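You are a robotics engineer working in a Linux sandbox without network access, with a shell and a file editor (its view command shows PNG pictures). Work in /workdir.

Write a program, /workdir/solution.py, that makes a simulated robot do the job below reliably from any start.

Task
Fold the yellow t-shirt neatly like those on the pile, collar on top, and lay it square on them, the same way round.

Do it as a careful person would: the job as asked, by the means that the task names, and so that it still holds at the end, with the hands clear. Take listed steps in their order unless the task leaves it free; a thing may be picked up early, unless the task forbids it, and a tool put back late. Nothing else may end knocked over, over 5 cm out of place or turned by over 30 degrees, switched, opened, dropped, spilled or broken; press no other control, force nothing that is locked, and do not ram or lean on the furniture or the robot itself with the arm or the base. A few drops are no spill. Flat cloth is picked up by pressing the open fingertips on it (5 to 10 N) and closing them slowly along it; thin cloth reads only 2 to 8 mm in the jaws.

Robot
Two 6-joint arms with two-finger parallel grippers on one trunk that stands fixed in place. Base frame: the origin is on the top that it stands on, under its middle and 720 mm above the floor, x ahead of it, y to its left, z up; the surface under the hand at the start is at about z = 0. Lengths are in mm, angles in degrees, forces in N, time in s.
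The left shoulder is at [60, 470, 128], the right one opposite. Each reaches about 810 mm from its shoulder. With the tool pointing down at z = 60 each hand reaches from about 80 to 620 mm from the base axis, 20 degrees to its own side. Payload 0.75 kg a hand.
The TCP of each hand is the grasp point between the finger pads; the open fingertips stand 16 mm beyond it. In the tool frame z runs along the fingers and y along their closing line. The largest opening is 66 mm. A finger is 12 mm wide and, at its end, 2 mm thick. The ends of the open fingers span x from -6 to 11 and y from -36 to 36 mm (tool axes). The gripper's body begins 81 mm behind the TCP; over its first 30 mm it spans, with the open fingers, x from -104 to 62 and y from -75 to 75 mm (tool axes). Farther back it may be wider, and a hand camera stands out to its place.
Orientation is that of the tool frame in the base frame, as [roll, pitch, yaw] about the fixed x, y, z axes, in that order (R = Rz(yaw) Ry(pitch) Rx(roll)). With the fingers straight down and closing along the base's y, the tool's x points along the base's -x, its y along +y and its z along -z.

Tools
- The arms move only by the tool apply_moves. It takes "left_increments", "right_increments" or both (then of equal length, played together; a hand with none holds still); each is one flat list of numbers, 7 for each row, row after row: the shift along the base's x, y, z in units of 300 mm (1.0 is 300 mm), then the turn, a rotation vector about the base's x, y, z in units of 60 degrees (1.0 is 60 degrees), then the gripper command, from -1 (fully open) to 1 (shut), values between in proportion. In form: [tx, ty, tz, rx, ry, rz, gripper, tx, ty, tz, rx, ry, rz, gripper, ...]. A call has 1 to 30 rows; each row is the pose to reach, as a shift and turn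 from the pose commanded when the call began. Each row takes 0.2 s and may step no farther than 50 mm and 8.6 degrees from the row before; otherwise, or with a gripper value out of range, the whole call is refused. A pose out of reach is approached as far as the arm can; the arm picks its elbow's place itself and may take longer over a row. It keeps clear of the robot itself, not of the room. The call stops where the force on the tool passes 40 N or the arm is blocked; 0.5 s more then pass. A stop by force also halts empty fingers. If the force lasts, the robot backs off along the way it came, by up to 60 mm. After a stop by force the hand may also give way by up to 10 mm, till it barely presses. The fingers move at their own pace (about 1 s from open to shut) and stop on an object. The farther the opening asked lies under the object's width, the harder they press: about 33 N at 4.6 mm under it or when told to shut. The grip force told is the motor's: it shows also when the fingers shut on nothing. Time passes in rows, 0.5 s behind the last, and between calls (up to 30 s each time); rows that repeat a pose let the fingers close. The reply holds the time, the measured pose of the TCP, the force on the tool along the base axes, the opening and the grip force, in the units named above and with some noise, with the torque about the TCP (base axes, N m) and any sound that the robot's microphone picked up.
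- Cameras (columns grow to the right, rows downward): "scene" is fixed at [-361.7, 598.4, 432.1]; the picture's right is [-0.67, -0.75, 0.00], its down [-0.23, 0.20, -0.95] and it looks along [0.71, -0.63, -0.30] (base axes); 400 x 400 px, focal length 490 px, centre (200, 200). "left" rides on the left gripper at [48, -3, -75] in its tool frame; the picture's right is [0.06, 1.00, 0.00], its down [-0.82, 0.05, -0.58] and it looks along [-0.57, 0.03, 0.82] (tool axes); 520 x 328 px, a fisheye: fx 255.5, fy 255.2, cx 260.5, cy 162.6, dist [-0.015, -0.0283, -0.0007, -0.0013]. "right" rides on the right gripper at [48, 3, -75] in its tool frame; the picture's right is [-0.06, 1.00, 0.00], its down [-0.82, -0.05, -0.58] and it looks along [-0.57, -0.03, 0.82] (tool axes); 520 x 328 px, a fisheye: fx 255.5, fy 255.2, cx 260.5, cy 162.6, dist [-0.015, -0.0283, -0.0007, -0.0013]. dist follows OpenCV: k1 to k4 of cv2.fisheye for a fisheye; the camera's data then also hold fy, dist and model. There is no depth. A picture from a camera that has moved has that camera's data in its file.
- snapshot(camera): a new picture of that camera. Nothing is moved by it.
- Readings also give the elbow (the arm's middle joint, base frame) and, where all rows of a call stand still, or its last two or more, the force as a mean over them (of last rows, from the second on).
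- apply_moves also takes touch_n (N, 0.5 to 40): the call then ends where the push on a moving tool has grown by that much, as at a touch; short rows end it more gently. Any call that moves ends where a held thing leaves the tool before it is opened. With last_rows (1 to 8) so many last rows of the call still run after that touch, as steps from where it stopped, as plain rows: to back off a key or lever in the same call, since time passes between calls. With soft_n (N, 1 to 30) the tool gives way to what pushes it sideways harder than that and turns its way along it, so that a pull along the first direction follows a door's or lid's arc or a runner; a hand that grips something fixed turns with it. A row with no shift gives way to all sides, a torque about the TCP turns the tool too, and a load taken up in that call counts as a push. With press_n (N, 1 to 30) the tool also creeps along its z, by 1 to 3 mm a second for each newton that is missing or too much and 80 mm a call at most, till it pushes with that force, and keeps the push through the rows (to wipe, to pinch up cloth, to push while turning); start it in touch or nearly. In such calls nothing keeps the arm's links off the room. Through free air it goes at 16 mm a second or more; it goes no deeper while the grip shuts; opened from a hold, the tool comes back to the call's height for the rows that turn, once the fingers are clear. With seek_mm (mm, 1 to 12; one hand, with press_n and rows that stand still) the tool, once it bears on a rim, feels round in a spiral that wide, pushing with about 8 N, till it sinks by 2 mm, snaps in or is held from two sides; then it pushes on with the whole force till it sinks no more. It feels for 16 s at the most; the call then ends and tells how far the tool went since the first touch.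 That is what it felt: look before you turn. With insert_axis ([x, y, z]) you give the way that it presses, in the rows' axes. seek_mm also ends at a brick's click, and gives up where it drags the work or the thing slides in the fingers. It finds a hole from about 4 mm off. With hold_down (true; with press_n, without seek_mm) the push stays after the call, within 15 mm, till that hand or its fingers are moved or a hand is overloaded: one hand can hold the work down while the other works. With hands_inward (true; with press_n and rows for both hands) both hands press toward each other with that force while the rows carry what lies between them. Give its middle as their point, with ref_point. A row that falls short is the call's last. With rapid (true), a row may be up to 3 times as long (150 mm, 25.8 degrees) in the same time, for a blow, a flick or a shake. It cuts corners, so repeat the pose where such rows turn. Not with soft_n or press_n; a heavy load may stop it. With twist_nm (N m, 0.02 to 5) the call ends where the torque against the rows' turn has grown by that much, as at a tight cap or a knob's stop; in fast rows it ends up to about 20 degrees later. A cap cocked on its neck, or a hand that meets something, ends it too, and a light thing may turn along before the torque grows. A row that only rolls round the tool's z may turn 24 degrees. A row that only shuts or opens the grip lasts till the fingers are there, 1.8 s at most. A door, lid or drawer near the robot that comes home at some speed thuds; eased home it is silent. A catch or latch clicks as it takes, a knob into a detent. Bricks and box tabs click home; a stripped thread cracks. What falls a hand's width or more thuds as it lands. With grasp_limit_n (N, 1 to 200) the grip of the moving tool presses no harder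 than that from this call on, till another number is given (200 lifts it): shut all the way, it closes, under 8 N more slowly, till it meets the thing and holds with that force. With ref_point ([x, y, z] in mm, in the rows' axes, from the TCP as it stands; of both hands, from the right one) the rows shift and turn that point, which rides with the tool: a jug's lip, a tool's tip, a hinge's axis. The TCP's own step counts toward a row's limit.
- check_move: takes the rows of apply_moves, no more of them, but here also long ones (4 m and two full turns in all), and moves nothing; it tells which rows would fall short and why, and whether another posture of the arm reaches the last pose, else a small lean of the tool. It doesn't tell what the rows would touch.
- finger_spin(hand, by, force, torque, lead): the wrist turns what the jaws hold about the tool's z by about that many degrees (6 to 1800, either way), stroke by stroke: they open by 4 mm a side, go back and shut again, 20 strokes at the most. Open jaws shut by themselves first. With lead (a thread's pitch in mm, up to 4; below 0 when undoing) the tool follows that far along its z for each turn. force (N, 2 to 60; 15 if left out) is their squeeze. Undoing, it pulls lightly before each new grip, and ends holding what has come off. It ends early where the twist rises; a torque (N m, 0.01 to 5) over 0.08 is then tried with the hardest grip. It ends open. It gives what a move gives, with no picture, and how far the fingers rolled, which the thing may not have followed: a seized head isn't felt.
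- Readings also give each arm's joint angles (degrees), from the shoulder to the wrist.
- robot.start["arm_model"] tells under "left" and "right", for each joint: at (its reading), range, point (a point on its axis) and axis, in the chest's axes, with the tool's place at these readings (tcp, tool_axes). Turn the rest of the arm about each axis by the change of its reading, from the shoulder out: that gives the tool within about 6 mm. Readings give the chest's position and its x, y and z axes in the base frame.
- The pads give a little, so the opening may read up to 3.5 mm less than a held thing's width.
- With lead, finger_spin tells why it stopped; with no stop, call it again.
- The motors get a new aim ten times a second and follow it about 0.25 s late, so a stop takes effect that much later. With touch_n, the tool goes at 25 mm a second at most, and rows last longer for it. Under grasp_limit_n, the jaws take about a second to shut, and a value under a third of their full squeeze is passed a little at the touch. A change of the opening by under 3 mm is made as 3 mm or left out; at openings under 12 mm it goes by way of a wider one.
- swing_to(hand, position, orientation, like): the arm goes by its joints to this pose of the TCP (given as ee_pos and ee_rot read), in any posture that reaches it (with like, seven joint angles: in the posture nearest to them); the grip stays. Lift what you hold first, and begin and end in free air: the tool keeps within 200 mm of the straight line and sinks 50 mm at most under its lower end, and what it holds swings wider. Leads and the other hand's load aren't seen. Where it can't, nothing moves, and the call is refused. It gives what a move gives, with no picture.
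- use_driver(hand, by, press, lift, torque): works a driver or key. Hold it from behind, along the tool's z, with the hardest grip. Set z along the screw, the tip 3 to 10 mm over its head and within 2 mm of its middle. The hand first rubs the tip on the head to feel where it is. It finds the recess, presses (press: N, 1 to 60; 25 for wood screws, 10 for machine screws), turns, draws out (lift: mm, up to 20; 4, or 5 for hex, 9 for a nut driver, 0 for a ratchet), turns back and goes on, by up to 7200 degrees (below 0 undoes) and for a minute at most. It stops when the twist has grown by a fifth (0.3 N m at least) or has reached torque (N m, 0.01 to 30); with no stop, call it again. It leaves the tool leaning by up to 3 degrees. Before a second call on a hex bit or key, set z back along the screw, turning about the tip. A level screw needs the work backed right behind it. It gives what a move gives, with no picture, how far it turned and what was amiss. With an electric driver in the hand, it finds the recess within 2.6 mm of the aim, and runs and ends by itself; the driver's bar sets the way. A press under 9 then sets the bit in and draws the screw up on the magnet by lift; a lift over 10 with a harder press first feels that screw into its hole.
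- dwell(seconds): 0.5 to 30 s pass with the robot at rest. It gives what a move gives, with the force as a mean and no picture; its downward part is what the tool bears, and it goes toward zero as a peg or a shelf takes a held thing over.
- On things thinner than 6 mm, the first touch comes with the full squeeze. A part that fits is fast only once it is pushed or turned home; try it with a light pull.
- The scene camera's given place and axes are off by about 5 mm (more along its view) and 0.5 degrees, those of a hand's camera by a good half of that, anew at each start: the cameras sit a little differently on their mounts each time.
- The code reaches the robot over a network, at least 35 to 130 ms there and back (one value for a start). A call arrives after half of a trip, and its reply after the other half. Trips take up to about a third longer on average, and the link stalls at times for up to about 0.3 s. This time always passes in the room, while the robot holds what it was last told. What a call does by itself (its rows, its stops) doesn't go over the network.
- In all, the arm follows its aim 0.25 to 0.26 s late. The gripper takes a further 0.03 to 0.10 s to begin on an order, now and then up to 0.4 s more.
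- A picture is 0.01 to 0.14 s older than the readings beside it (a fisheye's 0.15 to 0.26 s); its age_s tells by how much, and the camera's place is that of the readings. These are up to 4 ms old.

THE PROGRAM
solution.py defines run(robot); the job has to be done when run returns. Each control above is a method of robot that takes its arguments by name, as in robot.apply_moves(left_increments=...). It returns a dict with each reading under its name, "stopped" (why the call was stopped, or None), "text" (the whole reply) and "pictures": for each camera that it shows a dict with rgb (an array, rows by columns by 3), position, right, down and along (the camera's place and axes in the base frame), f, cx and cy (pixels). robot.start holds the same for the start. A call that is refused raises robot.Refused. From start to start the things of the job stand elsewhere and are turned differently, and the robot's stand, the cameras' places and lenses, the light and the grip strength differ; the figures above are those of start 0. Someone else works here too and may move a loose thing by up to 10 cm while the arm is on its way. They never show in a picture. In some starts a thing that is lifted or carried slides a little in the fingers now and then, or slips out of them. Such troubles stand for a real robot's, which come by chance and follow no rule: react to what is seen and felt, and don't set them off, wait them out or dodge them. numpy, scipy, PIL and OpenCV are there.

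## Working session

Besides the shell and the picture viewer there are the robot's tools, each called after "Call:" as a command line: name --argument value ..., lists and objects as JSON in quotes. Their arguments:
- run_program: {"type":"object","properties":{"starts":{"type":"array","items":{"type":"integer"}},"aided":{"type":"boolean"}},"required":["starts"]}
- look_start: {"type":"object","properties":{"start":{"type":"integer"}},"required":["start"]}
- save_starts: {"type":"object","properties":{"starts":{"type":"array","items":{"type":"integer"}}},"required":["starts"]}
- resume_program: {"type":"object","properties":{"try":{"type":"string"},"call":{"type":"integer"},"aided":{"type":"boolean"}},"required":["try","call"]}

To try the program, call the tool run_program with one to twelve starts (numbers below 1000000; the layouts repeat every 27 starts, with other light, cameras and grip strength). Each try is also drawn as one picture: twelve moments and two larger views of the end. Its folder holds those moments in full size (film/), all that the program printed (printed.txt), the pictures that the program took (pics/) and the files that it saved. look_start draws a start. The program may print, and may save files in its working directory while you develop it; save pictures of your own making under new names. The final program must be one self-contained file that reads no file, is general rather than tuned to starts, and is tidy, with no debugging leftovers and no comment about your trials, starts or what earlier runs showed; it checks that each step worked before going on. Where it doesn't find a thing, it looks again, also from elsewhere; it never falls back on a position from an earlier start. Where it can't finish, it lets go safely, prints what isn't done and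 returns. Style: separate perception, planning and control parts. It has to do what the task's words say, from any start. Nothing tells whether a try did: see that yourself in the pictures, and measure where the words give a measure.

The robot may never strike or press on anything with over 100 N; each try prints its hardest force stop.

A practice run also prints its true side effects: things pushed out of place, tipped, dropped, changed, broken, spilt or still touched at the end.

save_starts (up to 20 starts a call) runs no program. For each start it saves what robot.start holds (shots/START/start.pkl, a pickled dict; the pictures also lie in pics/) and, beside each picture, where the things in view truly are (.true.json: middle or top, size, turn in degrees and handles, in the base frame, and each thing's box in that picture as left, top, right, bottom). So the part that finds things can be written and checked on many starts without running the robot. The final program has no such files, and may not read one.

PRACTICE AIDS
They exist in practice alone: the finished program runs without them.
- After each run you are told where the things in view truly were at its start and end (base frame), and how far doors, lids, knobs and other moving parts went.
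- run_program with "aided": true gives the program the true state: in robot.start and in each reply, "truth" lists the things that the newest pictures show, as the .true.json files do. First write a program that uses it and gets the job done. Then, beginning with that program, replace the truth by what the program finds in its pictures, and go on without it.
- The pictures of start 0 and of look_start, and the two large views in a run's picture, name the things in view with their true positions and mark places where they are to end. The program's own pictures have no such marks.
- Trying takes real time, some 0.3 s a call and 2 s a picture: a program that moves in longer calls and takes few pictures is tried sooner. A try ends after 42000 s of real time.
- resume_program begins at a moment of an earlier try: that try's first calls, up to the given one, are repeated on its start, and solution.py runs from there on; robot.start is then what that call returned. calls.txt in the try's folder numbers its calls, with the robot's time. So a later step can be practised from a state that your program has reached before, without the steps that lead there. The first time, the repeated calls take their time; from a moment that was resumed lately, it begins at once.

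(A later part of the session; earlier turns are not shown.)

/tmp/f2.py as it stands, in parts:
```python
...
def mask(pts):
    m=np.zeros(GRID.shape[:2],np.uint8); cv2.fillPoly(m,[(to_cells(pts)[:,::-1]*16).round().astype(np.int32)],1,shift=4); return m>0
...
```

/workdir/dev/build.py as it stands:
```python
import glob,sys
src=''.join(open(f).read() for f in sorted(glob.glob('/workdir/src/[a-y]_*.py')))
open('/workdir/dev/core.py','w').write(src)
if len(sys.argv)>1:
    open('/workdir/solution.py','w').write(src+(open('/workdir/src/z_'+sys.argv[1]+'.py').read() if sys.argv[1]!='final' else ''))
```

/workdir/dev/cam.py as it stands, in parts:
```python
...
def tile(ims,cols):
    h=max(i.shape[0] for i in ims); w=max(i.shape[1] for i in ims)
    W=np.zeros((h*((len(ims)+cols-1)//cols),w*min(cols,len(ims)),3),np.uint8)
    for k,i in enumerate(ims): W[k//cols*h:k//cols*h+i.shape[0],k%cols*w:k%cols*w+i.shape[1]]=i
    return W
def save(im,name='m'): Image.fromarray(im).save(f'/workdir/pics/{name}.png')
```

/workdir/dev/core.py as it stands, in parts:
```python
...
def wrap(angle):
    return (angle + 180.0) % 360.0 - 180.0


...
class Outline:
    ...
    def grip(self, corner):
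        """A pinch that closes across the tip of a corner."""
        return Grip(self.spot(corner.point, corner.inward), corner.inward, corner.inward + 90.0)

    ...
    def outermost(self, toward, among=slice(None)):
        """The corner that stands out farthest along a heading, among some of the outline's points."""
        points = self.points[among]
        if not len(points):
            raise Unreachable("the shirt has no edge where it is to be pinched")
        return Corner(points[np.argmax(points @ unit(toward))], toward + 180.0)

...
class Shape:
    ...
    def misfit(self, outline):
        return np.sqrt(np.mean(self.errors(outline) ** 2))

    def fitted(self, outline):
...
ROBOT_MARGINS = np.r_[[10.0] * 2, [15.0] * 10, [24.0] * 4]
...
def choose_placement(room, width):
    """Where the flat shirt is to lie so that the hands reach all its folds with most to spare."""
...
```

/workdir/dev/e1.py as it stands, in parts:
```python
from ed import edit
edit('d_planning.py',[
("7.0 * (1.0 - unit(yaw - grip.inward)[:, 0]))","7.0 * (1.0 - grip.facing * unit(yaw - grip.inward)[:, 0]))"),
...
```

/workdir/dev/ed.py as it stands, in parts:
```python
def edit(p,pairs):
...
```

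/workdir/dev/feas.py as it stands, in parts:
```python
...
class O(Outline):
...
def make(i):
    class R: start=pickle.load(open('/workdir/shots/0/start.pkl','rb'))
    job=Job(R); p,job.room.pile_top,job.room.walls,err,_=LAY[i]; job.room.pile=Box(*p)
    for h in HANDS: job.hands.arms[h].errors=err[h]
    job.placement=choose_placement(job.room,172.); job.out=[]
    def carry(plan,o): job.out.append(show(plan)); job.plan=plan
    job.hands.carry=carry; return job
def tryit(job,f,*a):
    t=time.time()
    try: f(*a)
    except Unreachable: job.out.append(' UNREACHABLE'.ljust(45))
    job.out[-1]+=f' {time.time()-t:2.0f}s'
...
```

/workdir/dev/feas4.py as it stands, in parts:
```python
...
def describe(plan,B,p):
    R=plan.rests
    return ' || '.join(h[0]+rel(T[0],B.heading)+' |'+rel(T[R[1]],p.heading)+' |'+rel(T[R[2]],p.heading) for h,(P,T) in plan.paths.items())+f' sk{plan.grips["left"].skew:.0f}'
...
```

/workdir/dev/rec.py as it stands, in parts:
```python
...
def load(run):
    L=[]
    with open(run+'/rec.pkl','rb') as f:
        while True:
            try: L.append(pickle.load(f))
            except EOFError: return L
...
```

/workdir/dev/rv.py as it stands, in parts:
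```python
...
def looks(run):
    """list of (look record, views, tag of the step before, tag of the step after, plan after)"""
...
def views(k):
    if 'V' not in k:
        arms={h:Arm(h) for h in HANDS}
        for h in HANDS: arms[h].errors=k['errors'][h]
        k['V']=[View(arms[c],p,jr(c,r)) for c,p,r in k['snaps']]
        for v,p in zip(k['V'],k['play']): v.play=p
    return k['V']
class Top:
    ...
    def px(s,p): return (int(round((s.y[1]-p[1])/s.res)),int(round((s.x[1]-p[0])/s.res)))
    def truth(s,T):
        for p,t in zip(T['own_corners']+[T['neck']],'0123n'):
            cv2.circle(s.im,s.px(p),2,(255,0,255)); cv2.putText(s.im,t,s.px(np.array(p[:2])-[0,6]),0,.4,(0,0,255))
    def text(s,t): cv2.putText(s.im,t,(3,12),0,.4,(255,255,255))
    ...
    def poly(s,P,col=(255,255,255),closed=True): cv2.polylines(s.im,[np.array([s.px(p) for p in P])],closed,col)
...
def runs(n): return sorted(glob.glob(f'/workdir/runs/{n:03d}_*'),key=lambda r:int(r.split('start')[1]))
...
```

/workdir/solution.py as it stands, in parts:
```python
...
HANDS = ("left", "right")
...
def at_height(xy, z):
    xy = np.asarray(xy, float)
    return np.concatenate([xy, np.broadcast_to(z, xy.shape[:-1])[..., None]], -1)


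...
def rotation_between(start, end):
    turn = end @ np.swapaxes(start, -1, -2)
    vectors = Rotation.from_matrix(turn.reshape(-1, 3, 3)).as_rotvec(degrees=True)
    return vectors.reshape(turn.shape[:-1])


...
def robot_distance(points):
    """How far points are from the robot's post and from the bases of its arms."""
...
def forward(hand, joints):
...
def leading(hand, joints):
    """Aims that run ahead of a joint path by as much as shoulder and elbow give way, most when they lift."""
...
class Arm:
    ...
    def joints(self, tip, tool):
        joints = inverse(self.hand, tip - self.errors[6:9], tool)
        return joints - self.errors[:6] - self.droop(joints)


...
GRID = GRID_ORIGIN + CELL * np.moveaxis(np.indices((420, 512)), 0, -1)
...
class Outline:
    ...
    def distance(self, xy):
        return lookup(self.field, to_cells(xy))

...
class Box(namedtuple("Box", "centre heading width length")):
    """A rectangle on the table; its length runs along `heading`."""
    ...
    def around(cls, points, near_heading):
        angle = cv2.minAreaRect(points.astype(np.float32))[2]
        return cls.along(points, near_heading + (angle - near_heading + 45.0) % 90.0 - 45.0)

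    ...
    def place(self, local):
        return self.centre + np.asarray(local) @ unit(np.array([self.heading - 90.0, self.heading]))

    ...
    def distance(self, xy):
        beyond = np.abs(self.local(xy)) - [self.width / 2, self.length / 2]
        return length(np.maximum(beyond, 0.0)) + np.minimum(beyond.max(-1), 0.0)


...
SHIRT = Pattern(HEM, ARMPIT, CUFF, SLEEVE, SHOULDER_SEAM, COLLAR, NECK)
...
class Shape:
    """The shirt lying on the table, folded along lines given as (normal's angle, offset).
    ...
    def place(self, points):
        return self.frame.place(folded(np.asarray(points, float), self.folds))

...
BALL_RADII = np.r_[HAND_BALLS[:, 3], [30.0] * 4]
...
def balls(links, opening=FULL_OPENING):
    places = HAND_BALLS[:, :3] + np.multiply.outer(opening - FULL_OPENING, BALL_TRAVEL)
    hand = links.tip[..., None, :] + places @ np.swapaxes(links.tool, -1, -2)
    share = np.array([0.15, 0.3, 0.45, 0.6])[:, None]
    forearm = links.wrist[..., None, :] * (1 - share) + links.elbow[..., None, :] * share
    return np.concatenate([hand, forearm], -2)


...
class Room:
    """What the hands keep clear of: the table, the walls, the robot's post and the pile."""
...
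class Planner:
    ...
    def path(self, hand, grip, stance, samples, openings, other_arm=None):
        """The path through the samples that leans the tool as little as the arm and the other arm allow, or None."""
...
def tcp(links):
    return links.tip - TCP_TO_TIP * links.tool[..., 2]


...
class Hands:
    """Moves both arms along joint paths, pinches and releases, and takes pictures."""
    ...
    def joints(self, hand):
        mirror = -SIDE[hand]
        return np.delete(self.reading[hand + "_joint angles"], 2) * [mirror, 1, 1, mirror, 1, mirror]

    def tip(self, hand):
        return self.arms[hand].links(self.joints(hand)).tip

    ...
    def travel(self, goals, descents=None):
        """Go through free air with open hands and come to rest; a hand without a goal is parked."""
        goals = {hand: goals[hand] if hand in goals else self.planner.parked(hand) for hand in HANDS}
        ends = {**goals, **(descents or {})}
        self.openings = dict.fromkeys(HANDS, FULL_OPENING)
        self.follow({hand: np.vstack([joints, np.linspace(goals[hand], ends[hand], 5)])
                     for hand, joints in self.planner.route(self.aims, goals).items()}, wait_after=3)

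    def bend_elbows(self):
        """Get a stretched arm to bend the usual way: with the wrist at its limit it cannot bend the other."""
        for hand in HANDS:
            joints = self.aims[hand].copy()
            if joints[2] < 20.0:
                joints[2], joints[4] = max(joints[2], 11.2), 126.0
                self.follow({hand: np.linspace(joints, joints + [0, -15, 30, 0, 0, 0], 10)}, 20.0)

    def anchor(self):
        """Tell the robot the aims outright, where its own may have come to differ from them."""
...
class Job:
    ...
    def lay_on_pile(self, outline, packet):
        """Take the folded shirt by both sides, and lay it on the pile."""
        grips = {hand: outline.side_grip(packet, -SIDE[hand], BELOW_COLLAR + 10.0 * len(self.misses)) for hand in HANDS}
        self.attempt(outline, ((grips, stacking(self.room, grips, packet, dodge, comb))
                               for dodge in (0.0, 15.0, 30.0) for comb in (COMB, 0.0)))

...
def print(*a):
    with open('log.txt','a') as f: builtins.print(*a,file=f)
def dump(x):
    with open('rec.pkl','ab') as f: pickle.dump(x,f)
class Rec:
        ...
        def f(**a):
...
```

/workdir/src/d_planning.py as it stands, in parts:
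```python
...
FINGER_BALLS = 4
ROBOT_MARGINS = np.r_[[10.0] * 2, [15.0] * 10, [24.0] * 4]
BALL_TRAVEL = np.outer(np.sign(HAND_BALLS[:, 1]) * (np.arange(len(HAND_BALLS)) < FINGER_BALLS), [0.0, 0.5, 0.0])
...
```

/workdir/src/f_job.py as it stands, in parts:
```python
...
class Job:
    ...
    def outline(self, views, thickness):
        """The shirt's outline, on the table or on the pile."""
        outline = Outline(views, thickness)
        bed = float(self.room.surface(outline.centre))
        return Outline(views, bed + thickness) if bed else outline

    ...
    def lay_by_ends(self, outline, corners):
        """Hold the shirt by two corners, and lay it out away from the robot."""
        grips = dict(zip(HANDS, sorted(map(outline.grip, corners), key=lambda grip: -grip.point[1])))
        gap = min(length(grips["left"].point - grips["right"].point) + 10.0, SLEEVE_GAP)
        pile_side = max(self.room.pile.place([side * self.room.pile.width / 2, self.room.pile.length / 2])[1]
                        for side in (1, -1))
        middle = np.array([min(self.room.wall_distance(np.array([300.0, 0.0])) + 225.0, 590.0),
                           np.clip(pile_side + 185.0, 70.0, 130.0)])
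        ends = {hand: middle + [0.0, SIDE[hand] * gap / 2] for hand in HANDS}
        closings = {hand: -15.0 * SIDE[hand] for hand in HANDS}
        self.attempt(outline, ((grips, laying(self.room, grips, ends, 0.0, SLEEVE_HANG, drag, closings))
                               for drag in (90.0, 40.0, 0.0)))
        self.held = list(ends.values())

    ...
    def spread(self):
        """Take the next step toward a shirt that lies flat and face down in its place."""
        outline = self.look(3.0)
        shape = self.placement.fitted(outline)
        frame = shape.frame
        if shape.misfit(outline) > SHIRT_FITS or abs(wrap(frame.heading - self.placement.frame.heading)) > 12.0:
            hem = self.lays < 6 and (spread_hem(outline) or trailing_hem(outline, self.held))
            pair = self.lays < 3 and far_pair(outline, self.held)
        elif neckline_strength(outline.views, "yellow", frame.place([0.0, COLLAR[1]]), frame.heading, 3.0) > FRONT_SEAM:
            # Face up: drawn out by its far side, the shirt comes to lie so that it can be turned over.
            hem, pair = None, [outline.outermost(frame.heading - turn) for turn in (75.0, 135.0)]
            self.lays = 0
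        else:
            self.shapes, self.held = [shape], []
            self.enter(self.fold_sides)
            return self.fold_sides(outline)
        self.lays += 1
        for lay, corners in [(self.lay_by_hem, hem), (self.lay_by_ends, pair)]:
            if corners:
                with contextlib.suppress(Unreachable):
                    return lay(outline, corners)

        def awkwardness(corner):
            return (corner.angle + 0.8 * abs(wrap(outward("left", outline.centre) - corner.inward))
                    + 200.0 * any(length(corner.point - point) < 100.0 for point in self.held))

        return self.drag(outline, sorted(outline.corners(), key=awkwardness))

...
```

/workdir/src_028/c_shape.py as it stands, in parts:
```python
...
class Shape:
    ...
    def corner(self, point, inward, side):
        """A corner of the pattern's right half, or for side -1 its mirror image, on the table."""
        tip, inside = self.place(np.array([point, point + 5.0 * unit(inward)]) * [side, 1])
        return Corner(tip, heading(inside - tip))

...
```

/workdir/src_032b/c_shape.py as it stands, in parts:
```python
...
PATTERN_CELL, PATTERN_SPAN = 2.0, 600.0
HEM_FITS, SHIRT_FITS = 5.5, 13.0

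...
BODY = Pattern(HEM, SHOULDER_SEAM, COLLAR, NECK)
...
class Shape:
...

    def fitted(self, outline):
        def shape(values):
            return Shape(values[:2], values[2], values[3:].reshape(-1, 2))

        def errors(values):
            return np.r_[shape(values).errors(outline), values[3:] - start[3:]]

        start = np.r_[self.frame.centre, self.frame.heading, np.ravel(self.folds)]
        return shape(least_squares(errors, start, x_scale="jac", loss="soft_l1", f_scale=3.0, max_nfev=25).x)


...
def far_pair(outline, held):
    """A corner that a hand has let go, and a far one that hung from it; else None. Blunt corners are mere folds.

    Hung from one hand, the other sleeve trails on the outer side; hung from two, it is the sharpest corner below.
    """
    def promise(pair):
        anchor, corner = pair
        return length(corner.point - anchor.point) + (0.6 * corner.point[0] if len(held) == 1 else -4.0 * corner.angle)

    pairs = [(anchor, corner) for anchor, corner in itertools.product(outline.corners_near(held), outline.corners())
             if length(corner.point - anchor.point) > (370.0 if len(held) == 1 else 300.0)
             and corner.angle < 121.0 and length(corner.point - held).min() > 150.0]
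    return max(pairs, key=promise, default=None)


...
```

```bash
cd /workdir/dev; cat > /tmp/mkplans.py <<'EOF'
import sys; sys.path.insert(0,'/workdir/dev')
from feas4 import *
def one(i,v,m):
    core.ROBOT_MARGINS[:]=np.r_[[m[0]]*2,[m[1]]*10,[m[2]]*4]
    rng=np.random.default_rng(100*i+v); half=rng.uniform(88,100); shift=rng.normal(size=2)*[15,15]+[5,-10]; turn=rng.normal()*5-5
    job=make(i); f=job.placement.frame
    g=Shape(f.place(np.add(shift,[0,110])),f.heading+turn,[(1.,half),(179.,half),(90.,-10.)])
    o=O(g.distance(GRID,SHIRT)<0); B=Box.around(o.points,f.heading-180)
    try: job.lay_on_pile(o,B)
    except Unreachable: return dict(i=i,v=v,m=m,paths=None)
    p=job.plan; sh={h:at_height(rng.normal(size=2)*3,0.) for h in HANDS}
    return dict(i=i,v=v,m=m,rests=p.rests,opt=last[0],desc=describe(p,B,job.room.pile),paths={h:leading(h,job.hands.arms[h].joints(q.tips+sh[h],q.tools)) for h,q in p.paths.items()})
if __name__=='__main__':
    from multiprocessing import Pool
    T=(14,5,21,22,7,17,25,19,10,1,26,11,3,23)
    J=[(i,v,(10,15,24)) for i in range(27) for v in range(5 if i in T else 2)]+[(i,v,(6,6,10)) for i in T for v in range(3)]
    with Pool(2) as P: R=P.starmap(one,J,1)
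    pickle.dump(R,open('/workdir/dev/plans.pkl','wb')); print(len(R),[(r['i'],r['v'],r['m']) for r in R if not r['paths']])
    print([(r['i'],r['desc'][-4:],r['opt']) for r in R if r['paths'] and r['m'][0]==10 and (r['desc'][-4:]!='sk10' or r['opt'][0]>15)])
EOF
time python3 /tmp/mkplans.py
cat > ../src/z_p.py <<'EOF'

import pickle,time,zlib,base64
PLANS=pickle.loads(zlib.decompress(base64.b64decode(DATA)))
def run(robot):
    room=Room(); H=Hands(robot,room); H.bend_elbows(); out=[]; t0=time.time()
    k=KEYS.index(min(KEYS,key=lambda x:abs(x-robot.start['left_ee_pos'][0])))
    for n,(rests,P) in list(enumerate(PLANS))[k::len(KEYS)]:
        P={h:np.array(q) for h,q in P.items()}
        a=int(np.argmax(forward('left',P['left']).tip[:,2]>185))
        try:
            H.travel({h:q[a] for h,q in P.items()}); H.anchor()
        except Setback as e: print(n,'travel',e); H.anchor(); continue
        for lo,hi,w in[(a+1,rests[-2],0.),(a+1,rests[-1],30.)]:
            idx=np.unique(np.linspace(lo,hi,30).round().astype(int)); A={}
            for h,q in P.items():
                o,L=forward(h,H.aims[h]),forward(h,q[idx])
                A[h+'_increments']=np.c_[(tcp(L)-tcp(o))/300,rotation_between(o.tool,L.tool)/60,np.where(idx>=rests[-2],1-2*w/66,1.)].ravel().tolist()
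            try: r=robot.check_move(**A)['text']
            except robot.Refused as e: r='REFUSED '+str(e)
            out.append((n,idx,w,r))
    pickle.dump(out,open('probe.pkl','wb')); print(k,len(out),time.time()-t0)
EOF
python3 - <<'EOF'
import pickle,zlib,base64,subprocess
R=[r for r in pickle.load(open('/workdir/dev/plans.pkl','rb')) if r['paths']]
D=base64.b64encode(zlib.compress(pickle.dumps([([int(x) for x in r['rests']],{h:q.round(2).tolist() for h,q in r['paths'].items()}) for r in R]))).decode()
K=[float(pickle.load(open(f'/workdir/shots/{i}/start.pkl','rb'))['left_ee_pos'][0]) for i in range(6)]; print(K,len(D))
s=open('/workdir/src/z_p.py').read()
open('/workdir/src/z_q.py','w').write(f'\nDATA="{D}"\nKEYS={K}\n'+s)
EOF
cp ../solution.py /workdir/dev/solution_032.py; python3 build.py q; ls -la ../solution.py
```

```text
138 []
[(14, 'sk10', (45.0, 24.0)), (14, 'sk10', (45.0, 24.0)), (14, 'sk10', (30.0, 24.0)), (14, 'sk10', (45.0, 24.0)), (14, 'sk10', (45.0, 24.0))]
[271.8, 319.5, 263.3, 356.5, 303.9, 271.6] 353824
-rw-r--r-- 1 agent agent 439654 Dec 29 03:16 ../solution.py
real	2m34.905s
user	5m0.027s
sys	0m4.633s
```

Call:
run_program --starts '[0,1,2,3,4,5]' --aided true

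```text
start 0: the program ran to its end; ended at 122 s after 79 calls; force stops 0; side effects: none; picture: runs/033_start0/film.png
truly, at the start (base frame, mm): yellow t-shirt middle [143.0, 121.0, 22.0], its own corners (two of the hem, then the upper outer ends) [[96.0, 91.0, 3.0], [146.0, 127.0, 2.0], [184.0, 64.0, 1.0], [84.0, 229.0, 1.0]], the middle of its top edge [184.0, 162.0, 2.0], 22% lying open; folded t-shirt middle [153.0, -220.0, 31.0], turned -62.0 degrees; folded t-shirt middle [155.0, -232.0, 10.0], turned -65.0 degrees
truly, at the end (base frame, mm): yellow t-shirt middle [143.0, 121.0, 22.0], its own corners (two of the hem, then the upper outer ends) [[96.0, 91.0, 3.0], [146.0, 127.0, 2.0], [184.0, 64.0, 1.0], [84.0, 229.0, 1.0]], the middle of its top edge [184.0, 162.0, 2.0], 22% lying open; folded t-shirt middle [153.0, -220.0, 31.0], turned -62.0 degrees; folded t-shirt middle [155.0, -232.0, 10.0], turned -65.0 degrees
0 46 351.3227708339691

start 1: the program ran to its end; ended at 124 s after 78 calls; force stops 0; side effects: none; picture: runs/033_start1/film.png
truly, at the start (base frame, mm): yellow t-shirt middle [163.0, 173.0, 22.0], its own corners (two of the hem, then the upper outer ends) [[120.0, 137.0, 3.0], [166.0, 179.0, 2.0], [211.0, 121.0, 1.0], [92.0, 273.0, 2.0]], the middle of its top edge [199.0, 218.0, 2.0], 22% lying open; folded t-shirt middle [124.0, -203.0, 31.0], turned -59.0 degrees; folded t-shirt middle [127.0, -214.0, 10.0], turned -62.0 degrees
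truly, at the end (base frame, mm): yellow t-shirt middle [163.0, 173.0, 22.0], its own corners (two of the hem, then the upper outer ends) [[120.0, 137.0, 3.0], [166.0, 179.0, 2.0], [211.0, 121.0, 1.0], [92.0, 273.0, 2.0]], the middle of its top edge [199.0, 218.0, 2.0], 22% lying open; folded t-shirt middle [124.0, -203.0, 31.0], turned -59.0 degrees; folded t-shirt middle [127.0, -214.0, 10.0], turned -62.0 degrees; spice box lid flap middle [205.0, -167.0, -238.0], turned to 0.0 degrees (shut 90.0, open 0.0); spice box lid middle [205.0, -263.0, -238.0], turned to 0.0 degrees (shut 90.0, open 0.0)
truly, parts that move: spice box lid flap turns from 90 (shut) to 0 (open) degrees: 0 at the start, 0 to 0 on the way, 0 at the end; spice box lid turns from 90 (shut) to 0 (open) degrees: 0 at the start, 0 to 0 on the way, 0 at the end; spice box left lid wing turns from 90 (shut) to 0 (open) degrees: 0 at the start, 0 to 0 on the way, 0 at the end
1 46 344.6820578575134

start 2: the program ran to its end; ended at 176 s after 85 calls; force stops 0; side effects: none; picture: runs/033_start2/film.png
truly, at the start (base frame, mm): yellow t-shirt middle [189.0, 171.0, 22.0], its own corners (two of the hem, then the upper outer ends) [[139.0, 146.0, 3.0], [193.0, 177.0, 2.0], [224.0, 110.0, 1.0], [141.0, 284.0, 1.0]], the middle of its top edge [234.0, 207.0, 2.0], 22% lying open; folded t-shirt middle [171.0, -217.0, 31.0], turned -104.0 degrees; folded t-shirt middle [167.0, -226.0, 10.0], turned -106.0 degrees
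truly, at the end (base frame, mm): yellow t-shirt middle [189.0, 171.0, 22.0], its own corners (two of the hem, then the upper outer ends) [[139.0, 146.0, 3.0], [193.0, 177.0, 2.0], [224.0, 110.0, 1.0], [141.0, 284.0, 1.0]], the middle of its top edge [234.0, 207.0, 2.0], 22% lying open; folded t-shirt middle [171.0, -217.0, 31.0], turned -104.0 degrees; folded t-shirt middle [167.0, -226.0, 10.0], turned -106.0 degrees
2 46 494.1595301628113

start 3: the program ran to its end; ended at 143 s after 82 calls; force stops 0; side effects: none; picture: runs/033_start3/film.png
truly, at the start (base frame, mm): yellow t-shirt middle [204.0, 82.0, 22.0], its own corners (two of the hem, then the upper outer ends) [[154.0, 58.0, 3.0], [208.0, 88.0, 2.0], [238.0, 20.0, 1.0], [158.0, 196.0, 1.0]], the middle of its top edge [249.0, 117.0, 2.0], 22% lying open; folded t-shirt middle [142.0, -238.0, 31.0], turned -72.0 degrees; folded t-shirt middle [145.0, -242.0, 10.0], turned -75.0 degrees
truly, at the end (base frame, mm): yellow t-shirt middle [204.0, 82.0, 22.0], its own corners (two of the hem, then the upper outer ends) [[154.0, 58.0, 3.0], [208.0, 88.0, 2.0], [238.0, 20.0, 1.0], [158.0, 196.0, 1.0]], the middle of its top edge [249.0, 117.0, 2.0], 22% lying open; folded t-shirt middle [142.0, -238.0, 31.0], turned -72.0 degrees; folded t-shirt middle [145.0, -242.0, 10.0], turned -75.0 degrees
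3 46 419.93915605545044

start 4: the program ran to its end; ended at 169 s after 84 calls; force stops 0; side effects: none; picture: runs/033_start4/film.png
truly, at the start (base frame, mm): yellow t-shirt middle [167.0, -18.0, 22.0], its own corners (two of the hem, then the upper outer ends) [[121.0, -49.0, 3.0], [171.0, -11.0, 2.0], [210.0, -74.0, 1.0], [105.0, 88.0, 2.0]], the middle of its top edge [207.0, 24.0, 2.0], 22% lying open; folded t-shirt middle [136.0, -240.0, 31.0], turned -89.0 degrees; folded t-shirt middle [135.0, -249.0, 10.0], turned -91.0 degrees
truly, at the end (base frame, mm): yellow t-shirt middle [167.0, -18.0, 22.0], its own corners (two of the hem, then the upper outer ends) [[121.0, -49.0, 3.0], [171.0, -11.0, 2.0], [210.0, -74.0, 1.0], [105.0, 88.0, 2.0]], the middle of its top edge [207.0, 24.0, 2.0], 22% lying open; folded t-shirt middle [136.0, -240.0, 31.0], turned -89.0 degrees; folded t-shirt middle [135.0, -249.0, 10.0], turned -91.0 degrees
4 46 474.1742994785309

start 5: the program ran to its end; ended at 177 s after 86 calls; force stops 0; side effects: none; picture: runs/033_start5/film.png
truly, at the start (base frame, mm): yellow t-shirt middle [55.0, 201.0, 22.0], its own corners (two of the hem, then the upper outer ends) [[0.0, 188.0, 3.0], [60.0, 205.0, 2.0], [75.0, 133.0, 1.0], [34.0, 322.0, 2.0]], the middle of its top edge [107.0, 226.0, 2.0], 22% lying open
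truly, at the end (base frame, mm): yellow t-shirt middle [55.0, 201.0, 22.0], its own corners (two of the hem, then the upper outer ends) [[0.0, 188.0, 3.0], [60.0, 205.0, 2.0], [75.0, 133.0, 1.0], [34.0, 322.0, 2.0]], the middle of its top edge [107.0, 226.0, 2.0], 22% lying open; folded t-shirt middle [52.0, -181.0, 31.0], turned -104.0 degrees; folded t-shirt middle [48.0, -191.0, 10.0], turned -106.0 degrees
truly, parts that move: spice box lid flap turns from 90 (shut) to 0 (open) degrees: 0 at the start, 0 to 0 on the way, 0 at the end
5 46 508.17494082450867
```

```bash
cd /workdir/dev; cp solution_032.py ../solution.py; cat > /tmp/b4.py <<'EOF'
import sys,pickle,glob,re; sys.path.insert(0,'/workdir/dev')
from rv import *
np.set_printoptions(precision=0,suppress=True,linewidth=200)
R=[r for r in pickle.load(open('/workdir/dev/plans.pkl','rb')) if r['paths']]
seen={}
for d in runs(33):
    for n,idx,w,t in pickle.load(open(d+'/probe.pkl','rb')): seen.setdefault(n,[]).append((idx,w,t))
print(len(seen),len(R)); okmin=[]
for n,L in sorted(seen.items()):
    r=R[n]; idx,w,t=L[1]
    bad=[x for x in L if 'fall short' in x[2] or 'REFUSED' in x[2]]
    if bad:
        idx,w,t=bad[-1]
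        for m in re.finditer(r"(left|right) hand would fall short: row ([\d, ]*)\(row (\d+): ([^;]*); short by ([\d.]+) mm",t):
            q=r['paths'][m[1]][idx[int(m[3])-1]]; c=robot_distance(balls(forward(m[1],q),12. if idx[int(m[3])-1]<r['rests'][-2] else 30.))-BALL_RADII
            print(r['i'],r['m'],m[1],'sample',idx[int(m[3])-1],r['rests'][1:],len(m[2].split(',')),m[4][-20:],m[5],'ball',c.argmin(),c[:2].min().round(),c[2:12].min().round(),c[12:].min().round())
        if 'REFUSED' in t: print(t[:200])
    else:
        c=robot_distance(balls(forward('left',r['paths']['left']),12.))-BALL_RADII; okmin.append((r['m'][0],c[:,2:12].min(),c[:,12:].min()))
o=np.array(okmin); 
for m in(10,6): print(m,(o[:,0]==m).sum(),np.sort(o[o[:,0]==m,1])[:12],np.sort(o[o[:,0]==m,2])[:25])
EOF
python3 /tmp/b4.py
```

```text
138 138
21 (6, 6, 10) right sample 45 [np.int64(33), np.int64(45), np.int64(50)] 1 eet the robot's body 3.0 ball 2 18.0 9.0 128.0
17 (6, 6, 10) right sample 48 [np.int64(34), np.int64(46), np.int64(51)] 1 eet the robot's body 6.0 ball 2 34.0 9.0 86.0
1 (6, 6, 10) left sample 38 [np.int64(36), np.int64(48), np.int64(53)] 1 eet the robot's body 4.0 ball 12 159.0 24.0 11.0
26 (6, 6, 10) left sample 38 [np.int64(36), np.int64(48), np.int64(53)] 1 eet the robot's body 7.0 ball 12 157.0 17.0 8.0
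11 (6, 6, 10) left sample 38 [np.int64(36), np.int64(48), np.int64(53)] 1 eet the robot's body 12.0 ball 12 165.0 28.0 12.0
10 96 [13. 15. 21. 22. 23. 25. 26. 26. 27. 29. 31. 32.] [24. 26. 26. 28. 28. 29. 29. 29. 30. 30. 31. 31. 32. 32. 32. 32. 33. 33. 33. 33. 33. 33. 33. 33. 33.]
6 37 [ 9. 10. 17. 18. 23. 23. 24. 25. 26. 26. 26. 27.] [10. 13. 14. 14. 15. 16. 16. 16. 17. 17. 17. 18. 19. 20. 20. 22. 29. 31. 31. 31. 32. 33. 34. 35. 36.]
```

```bash
cd /workdir/dev; cat > /tmp/f3.py <<'EOF'
import sys,pickle; sys.path.insert(0,'/workdir/dev'); sys.path.insert(0,'/tmp')
from rv import *
from feas import O
from f2 import mask
sel={55:[3,4],56:[3],59:[15],64:[3,12],68:[3,10],69:[3,4,17],73:[11]}
ims=[]
for r in runs(32):
    s=int(r.split('start')[1])
    if s not in sel: continue
    K=looks(r); room=Room(); room.walls=K[0]['walls']; room.pile=Box(*K[0]['pile']); pl=choose_placement(room,180.)
    for i in sel[s]:
        k=K[i]; o=O(mask(k['points'])); sh=pl.fitted(o); t=Top(views(k),3.,x=(30,680),y=(-220,400),res=1.8); t.truth(k['truth'])
        t.poly(sh.place(SHIRT.points),(255,255,255))
        for turn in(-75,75): cv2.circle(t.im,t.px(o.outermost(sh.frame.heading+turn).point),6,(0,0,255),2)
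        t.text(f'{s}#{i} {sh.misfit(o):.1f}'); ims.append(t.im)
save(tile(ims,4),'a')
EOF
python3 /tmp/f3.py
```

```text
(no output)
```

View /workdir/pics/a.png

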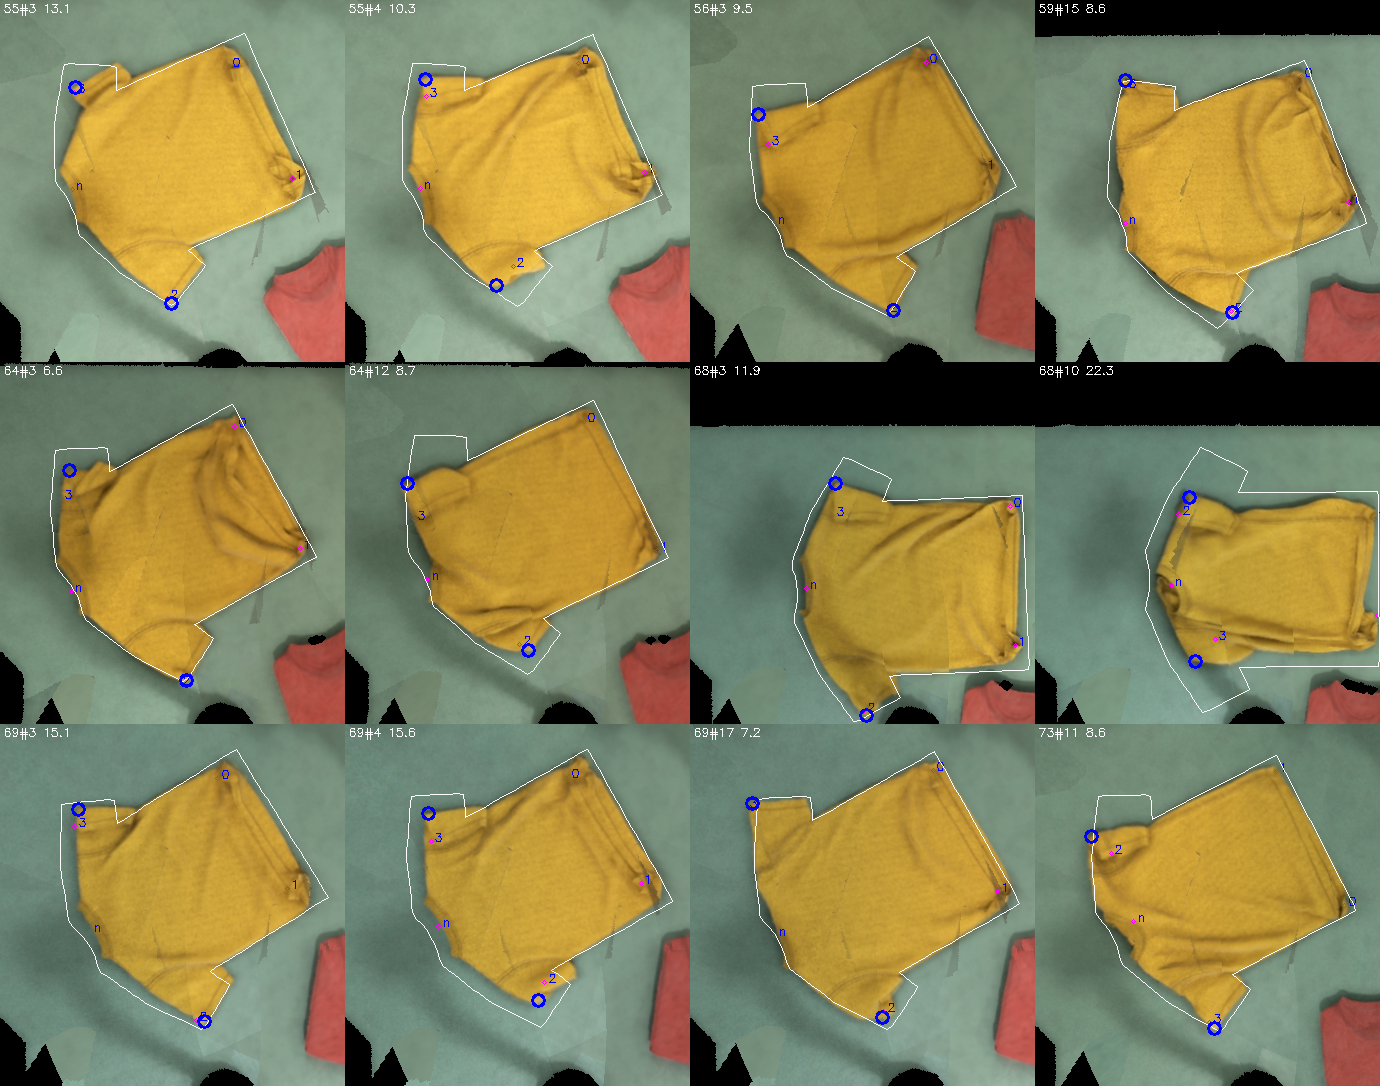

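```bash
cd /workdir/dev; cat > /tmp/e3.py <<'EOF'
import sys; sys.path.insert(0,'/workdir/dev')
from ed import edit
edit('d_planning.py',[('[15.0] * 10, [24.0] * 4]','[15.0] * 10, [26.0] * 4]')])
edit('c_shape.py',[
('HEM_FITS, SHIRT_FITS = 5.5, 13.0','HEM_FITS, SHIRT_FITS = 5.5, 18.0'),
('''    def fitted(self, outline):''','''    def roughness(self, outline):
        """Over 1 where the outline falls short of this shape as it does when the hem or collar is folded under."""
        collar = self.place(BODY.points[BODY.points[:, 1] > 170.0])
        return max(self.misfit(outline) / 9.0, outline.distance(collar).max() / 18.0)

    def fitted(self, outline):'''),
])
edit('f_job.py',[
('''            self.lays = 0
        else:
''','''            self.lays = 0
        elif shape.roughness(outline) > 1.0 + 0.2 * self.tries:
            # Hung from its sleeves, the shirt falls smooth again.
            hem, pair = None, [outline.outermost(frame.heading + turn) for turn in (75.0, -75.0)]
            self.lays, self.tries = 0, self.tries + 1
        else:
'''),
])
EOF
python3 /tmp/e3.py; python3 build.py; cat > /tmp/f4.py <<'EOF'
import sys,pickle; sys.path.insert(0,'/workdir/dev'); sys.path.insert(0,'/tmp')
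from rv import *
from feas import O,make,show,tryit
from f2 import mask
def one(r):
    s=int(r.split('start')[1]); out=[]; low=[]
    K=looks(r); job=make(s%27); job.room.walls=K[0]['walls']; job.room.pile=Box(*K[0]['pile']); pl=choose_placement(job.room,172.)
    for i,k in enumerate(K):
        if k['height']>4: continue
        o=O(mask(k['points'])); sh=pl.fitted(o); m=sh.misfit(o); d=abs(wrap(sh.frame.heading-pl.frame.heading))
        if k['before']!='lay_by_hem':
            if d<12: low.append(round(m))
        elif m<18 and d<12:
            job.out=[]; tryit(job,job.lay_by_ends,o,[o.outermost(sh.frame.heading+t) for t in(75.,-75.)])
            out.append(f'{s}#{i} {m:.1f} {sh.roughness(o):.2f} {job.out[0]}')
    return out,low
if __name__=='__main__':
    from multiprocessing import Pool
    with Pool(2) as P: R=P.map(one,runs(32),1)
    for o,l in R: print('\n'.join(o))
    print(sorted(sum([l for o,l in R],[]))[:20])
EOF
python3 /tmp/f4.py
```

```text
55#3 13.1 1.92  l sk  0 lean  0/ 0/ 0 r sk  0 lean  0/ 2/20  0s
55#4 10.3 1.15  l sk  0 lean  0/ 0/ 0 r sk  0 lean 21/ 5/20  0s
55#14 4.2 0.60  l sk  0 lean  0/ 0/ 0 r sk  0 lean  0/ 0/17  0s
55#17 4.6 0.72  l sk  0 lean  0/ 0/ 0 r sk  0 lean  0/ 5/20  0s
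56#3 9.5 1.06  l sk  0 lean  0/ 0/ 0 r sk  0 lean  0/ 0/10  0s
56#11 6.6 0.73  l sk  0 lean  0/ 0/ 0 r sk  0 lean  0/ 0/10  0s
59#3 6.5 0.72  l sk  0 lean  0/ 0/10 r sk  0 lean  7/ 0/10  0s
59#15 8.6 1.42  l sk  0 lean  0/ 0/10 r sk  0 lean  0/ 0/10  0s
61#3 5.9 0.65  l sk  0 lean  0/ 0/ 0 r sk  0 lean  0/ 0/10  0s
61#10 4.1 0.45  l sk  0 lean  0/ 0/ 0 r sk  0 lean  0/ 0/10  0s
64#3 6.6 0.95  l sk  0 lean  0/ 0/ 0 r sk  0 lean  0/ 0/15  0s
64#12 8.7 1.76  l sk  0 lean  0/ 0/ 0 r sk  0 lean  0/ 5/20  0s
68#3 11.9 1.32  l sk  0 lean  0/ 0/10 r sk 20 lean 21/ 0/ 5  0s
69#3 15.1 1.68  l sk  0 lean  0/ 0/ 0 r sk  0 lean  0/ 0/10  0s
69#4 15.6 1.80  l sk  0 lean  0/ 0/ 0 r sk  0 lean  0/ 0/15  0s
69#5 15.6 1.83  l sk  0 lean  0/ 0/ 0 r sk  0 lean  0/ 0/15  0s
69#6 15.5 1.79  l sk  0 lean  0/ 0/ 0 r sk  0 lean  0/ 0/15  0s
69#11 5.9 0.66  l sk  0 lean  0/ 0/ 0 r sk  0 lean  0/ 0/10  0s
69#17 7.2 1.08  l sk  0 lean  0/ 0/ 0 r sk  0 lean  0/ 0/10  0s
71#3 5.7 0.63  l sk  0 lean  0/ 0/ 5 r sk  0 lean  0/ 0/10  0s
71#12 8.8 0.98  l sk  0 lean  0/ 0/ 5 r sk  0 lean  0/ 0/10  0s
71#15 3.4 0.37  l sk  0 lean  0/ 0/ 5 r sk  0 lean 21/ 0/12  0s
71#17 6.4 0.71  l sk  0 lean  0/ 0/ 5 r sk  0 lean  0/ 0/10  0s
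73#3 5.2 0.57  l sk  0 lean  0/ 0/ 0 r sk  0 lean  0/ 0/10  0s
73#11 8.6 1.31  l sk  0 lean  0/ 0/ 0 r sk  0 lean  0/ 0/12  0s
73#13 4.9 0.55  l sk  0 lean  0/ 0/ 0 r sk  0 lean  0/ 0/10  0s
75#3 5.4 0.60  l sk  0 lean  0/ 0/10 r sk  0 lean  0/ 0/10  0s
75#9 6.8 0.79  l sk  0 lean  0/ 0/10 r sk  0 lean  0/ 0/10  0s
75#16 7.9 0.88  l sk  0 lean  0/ 0/10 r sk  0 lean  0/ 0/10  0s
76#4 4.3 0.47  l sk  0 lean  0/ 0/ 5 r sk  0 lean  0/ 0/10  0s
76#6 5.1 0.64  l sk  0 lean  0/ 0/ 5 r sk  0 lean  0/ 0/10  0s
76#16 7.6 0.85  l sk  0 lean  0/ 0/ 5 r sk  0 lean  0/ 0/10  0s
79#3 3.1 0.34  l sk  0 lean  0/ 0/ 0 r sk  0 lean  0/ 0/10  0s
[14, 28, 34, 37, 55, 71, 73, 74, 80, 82, 83, 83, 110, 111, 117, 118]
```

```bash
cd /workdir/dev; cat > /tmp/e4.py <<'EOF'
import sys; sys.path.insert(0,'/workdir/dev')
from ed import edit
edit('c_shape.py',[
('''    """A corner that a hand has let go, and a far one that hung from it; else None. Blunt corners are mere folds.

    Hung from one hand, the other sleeve trails on the outer side; hung from two, it is the sharpest corner below.
''','''    """A corner that a hand has let go and a far one that hung from it, from left to right; else nothing.

    Hung from one hand, the other sleeve trails on the outer side; hung from two, it is the sharpest corner below.
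    Blunt corners are mere folds.
'''),
('return max(pairs, key=promise, default=None)','return sorted(max(pairs, key=promise, default=()), key=lambda corner: -corner.point[1])'),
])
edit('f_job.py',[
('''        """Hold the shirt by two corners, and lay it out away from the robot."""
        grips = dict(zip(HANDS, sorted(map(outline.grip, corners), key=lambda grip: -grip.point[1])))
''','''        """Hold the shirt by two corners, the left hand's first, and lay it out away from the robot."""
        grips = dict(zip(HANDS, map(outline.grip, corners)))
'''),
('for turn in (75.0, -75.0)]','for turn in (-75.0, 75.0)]'),
])
EOF
python3 /tmp/e4.py; python3 build.py; sed -i 's/in(75.,-75.)/in(-75.,75.)/' /tmp/f4.py; python3 /tmp/f4.py | grep "^68\|UNR"; python3 /tmp/p1.py 32
```

```text
68#3 11.9 1.32  l sk  0 lean  0/ 0/10 r sk 20 lean 21/ 0/ 5  0s
```

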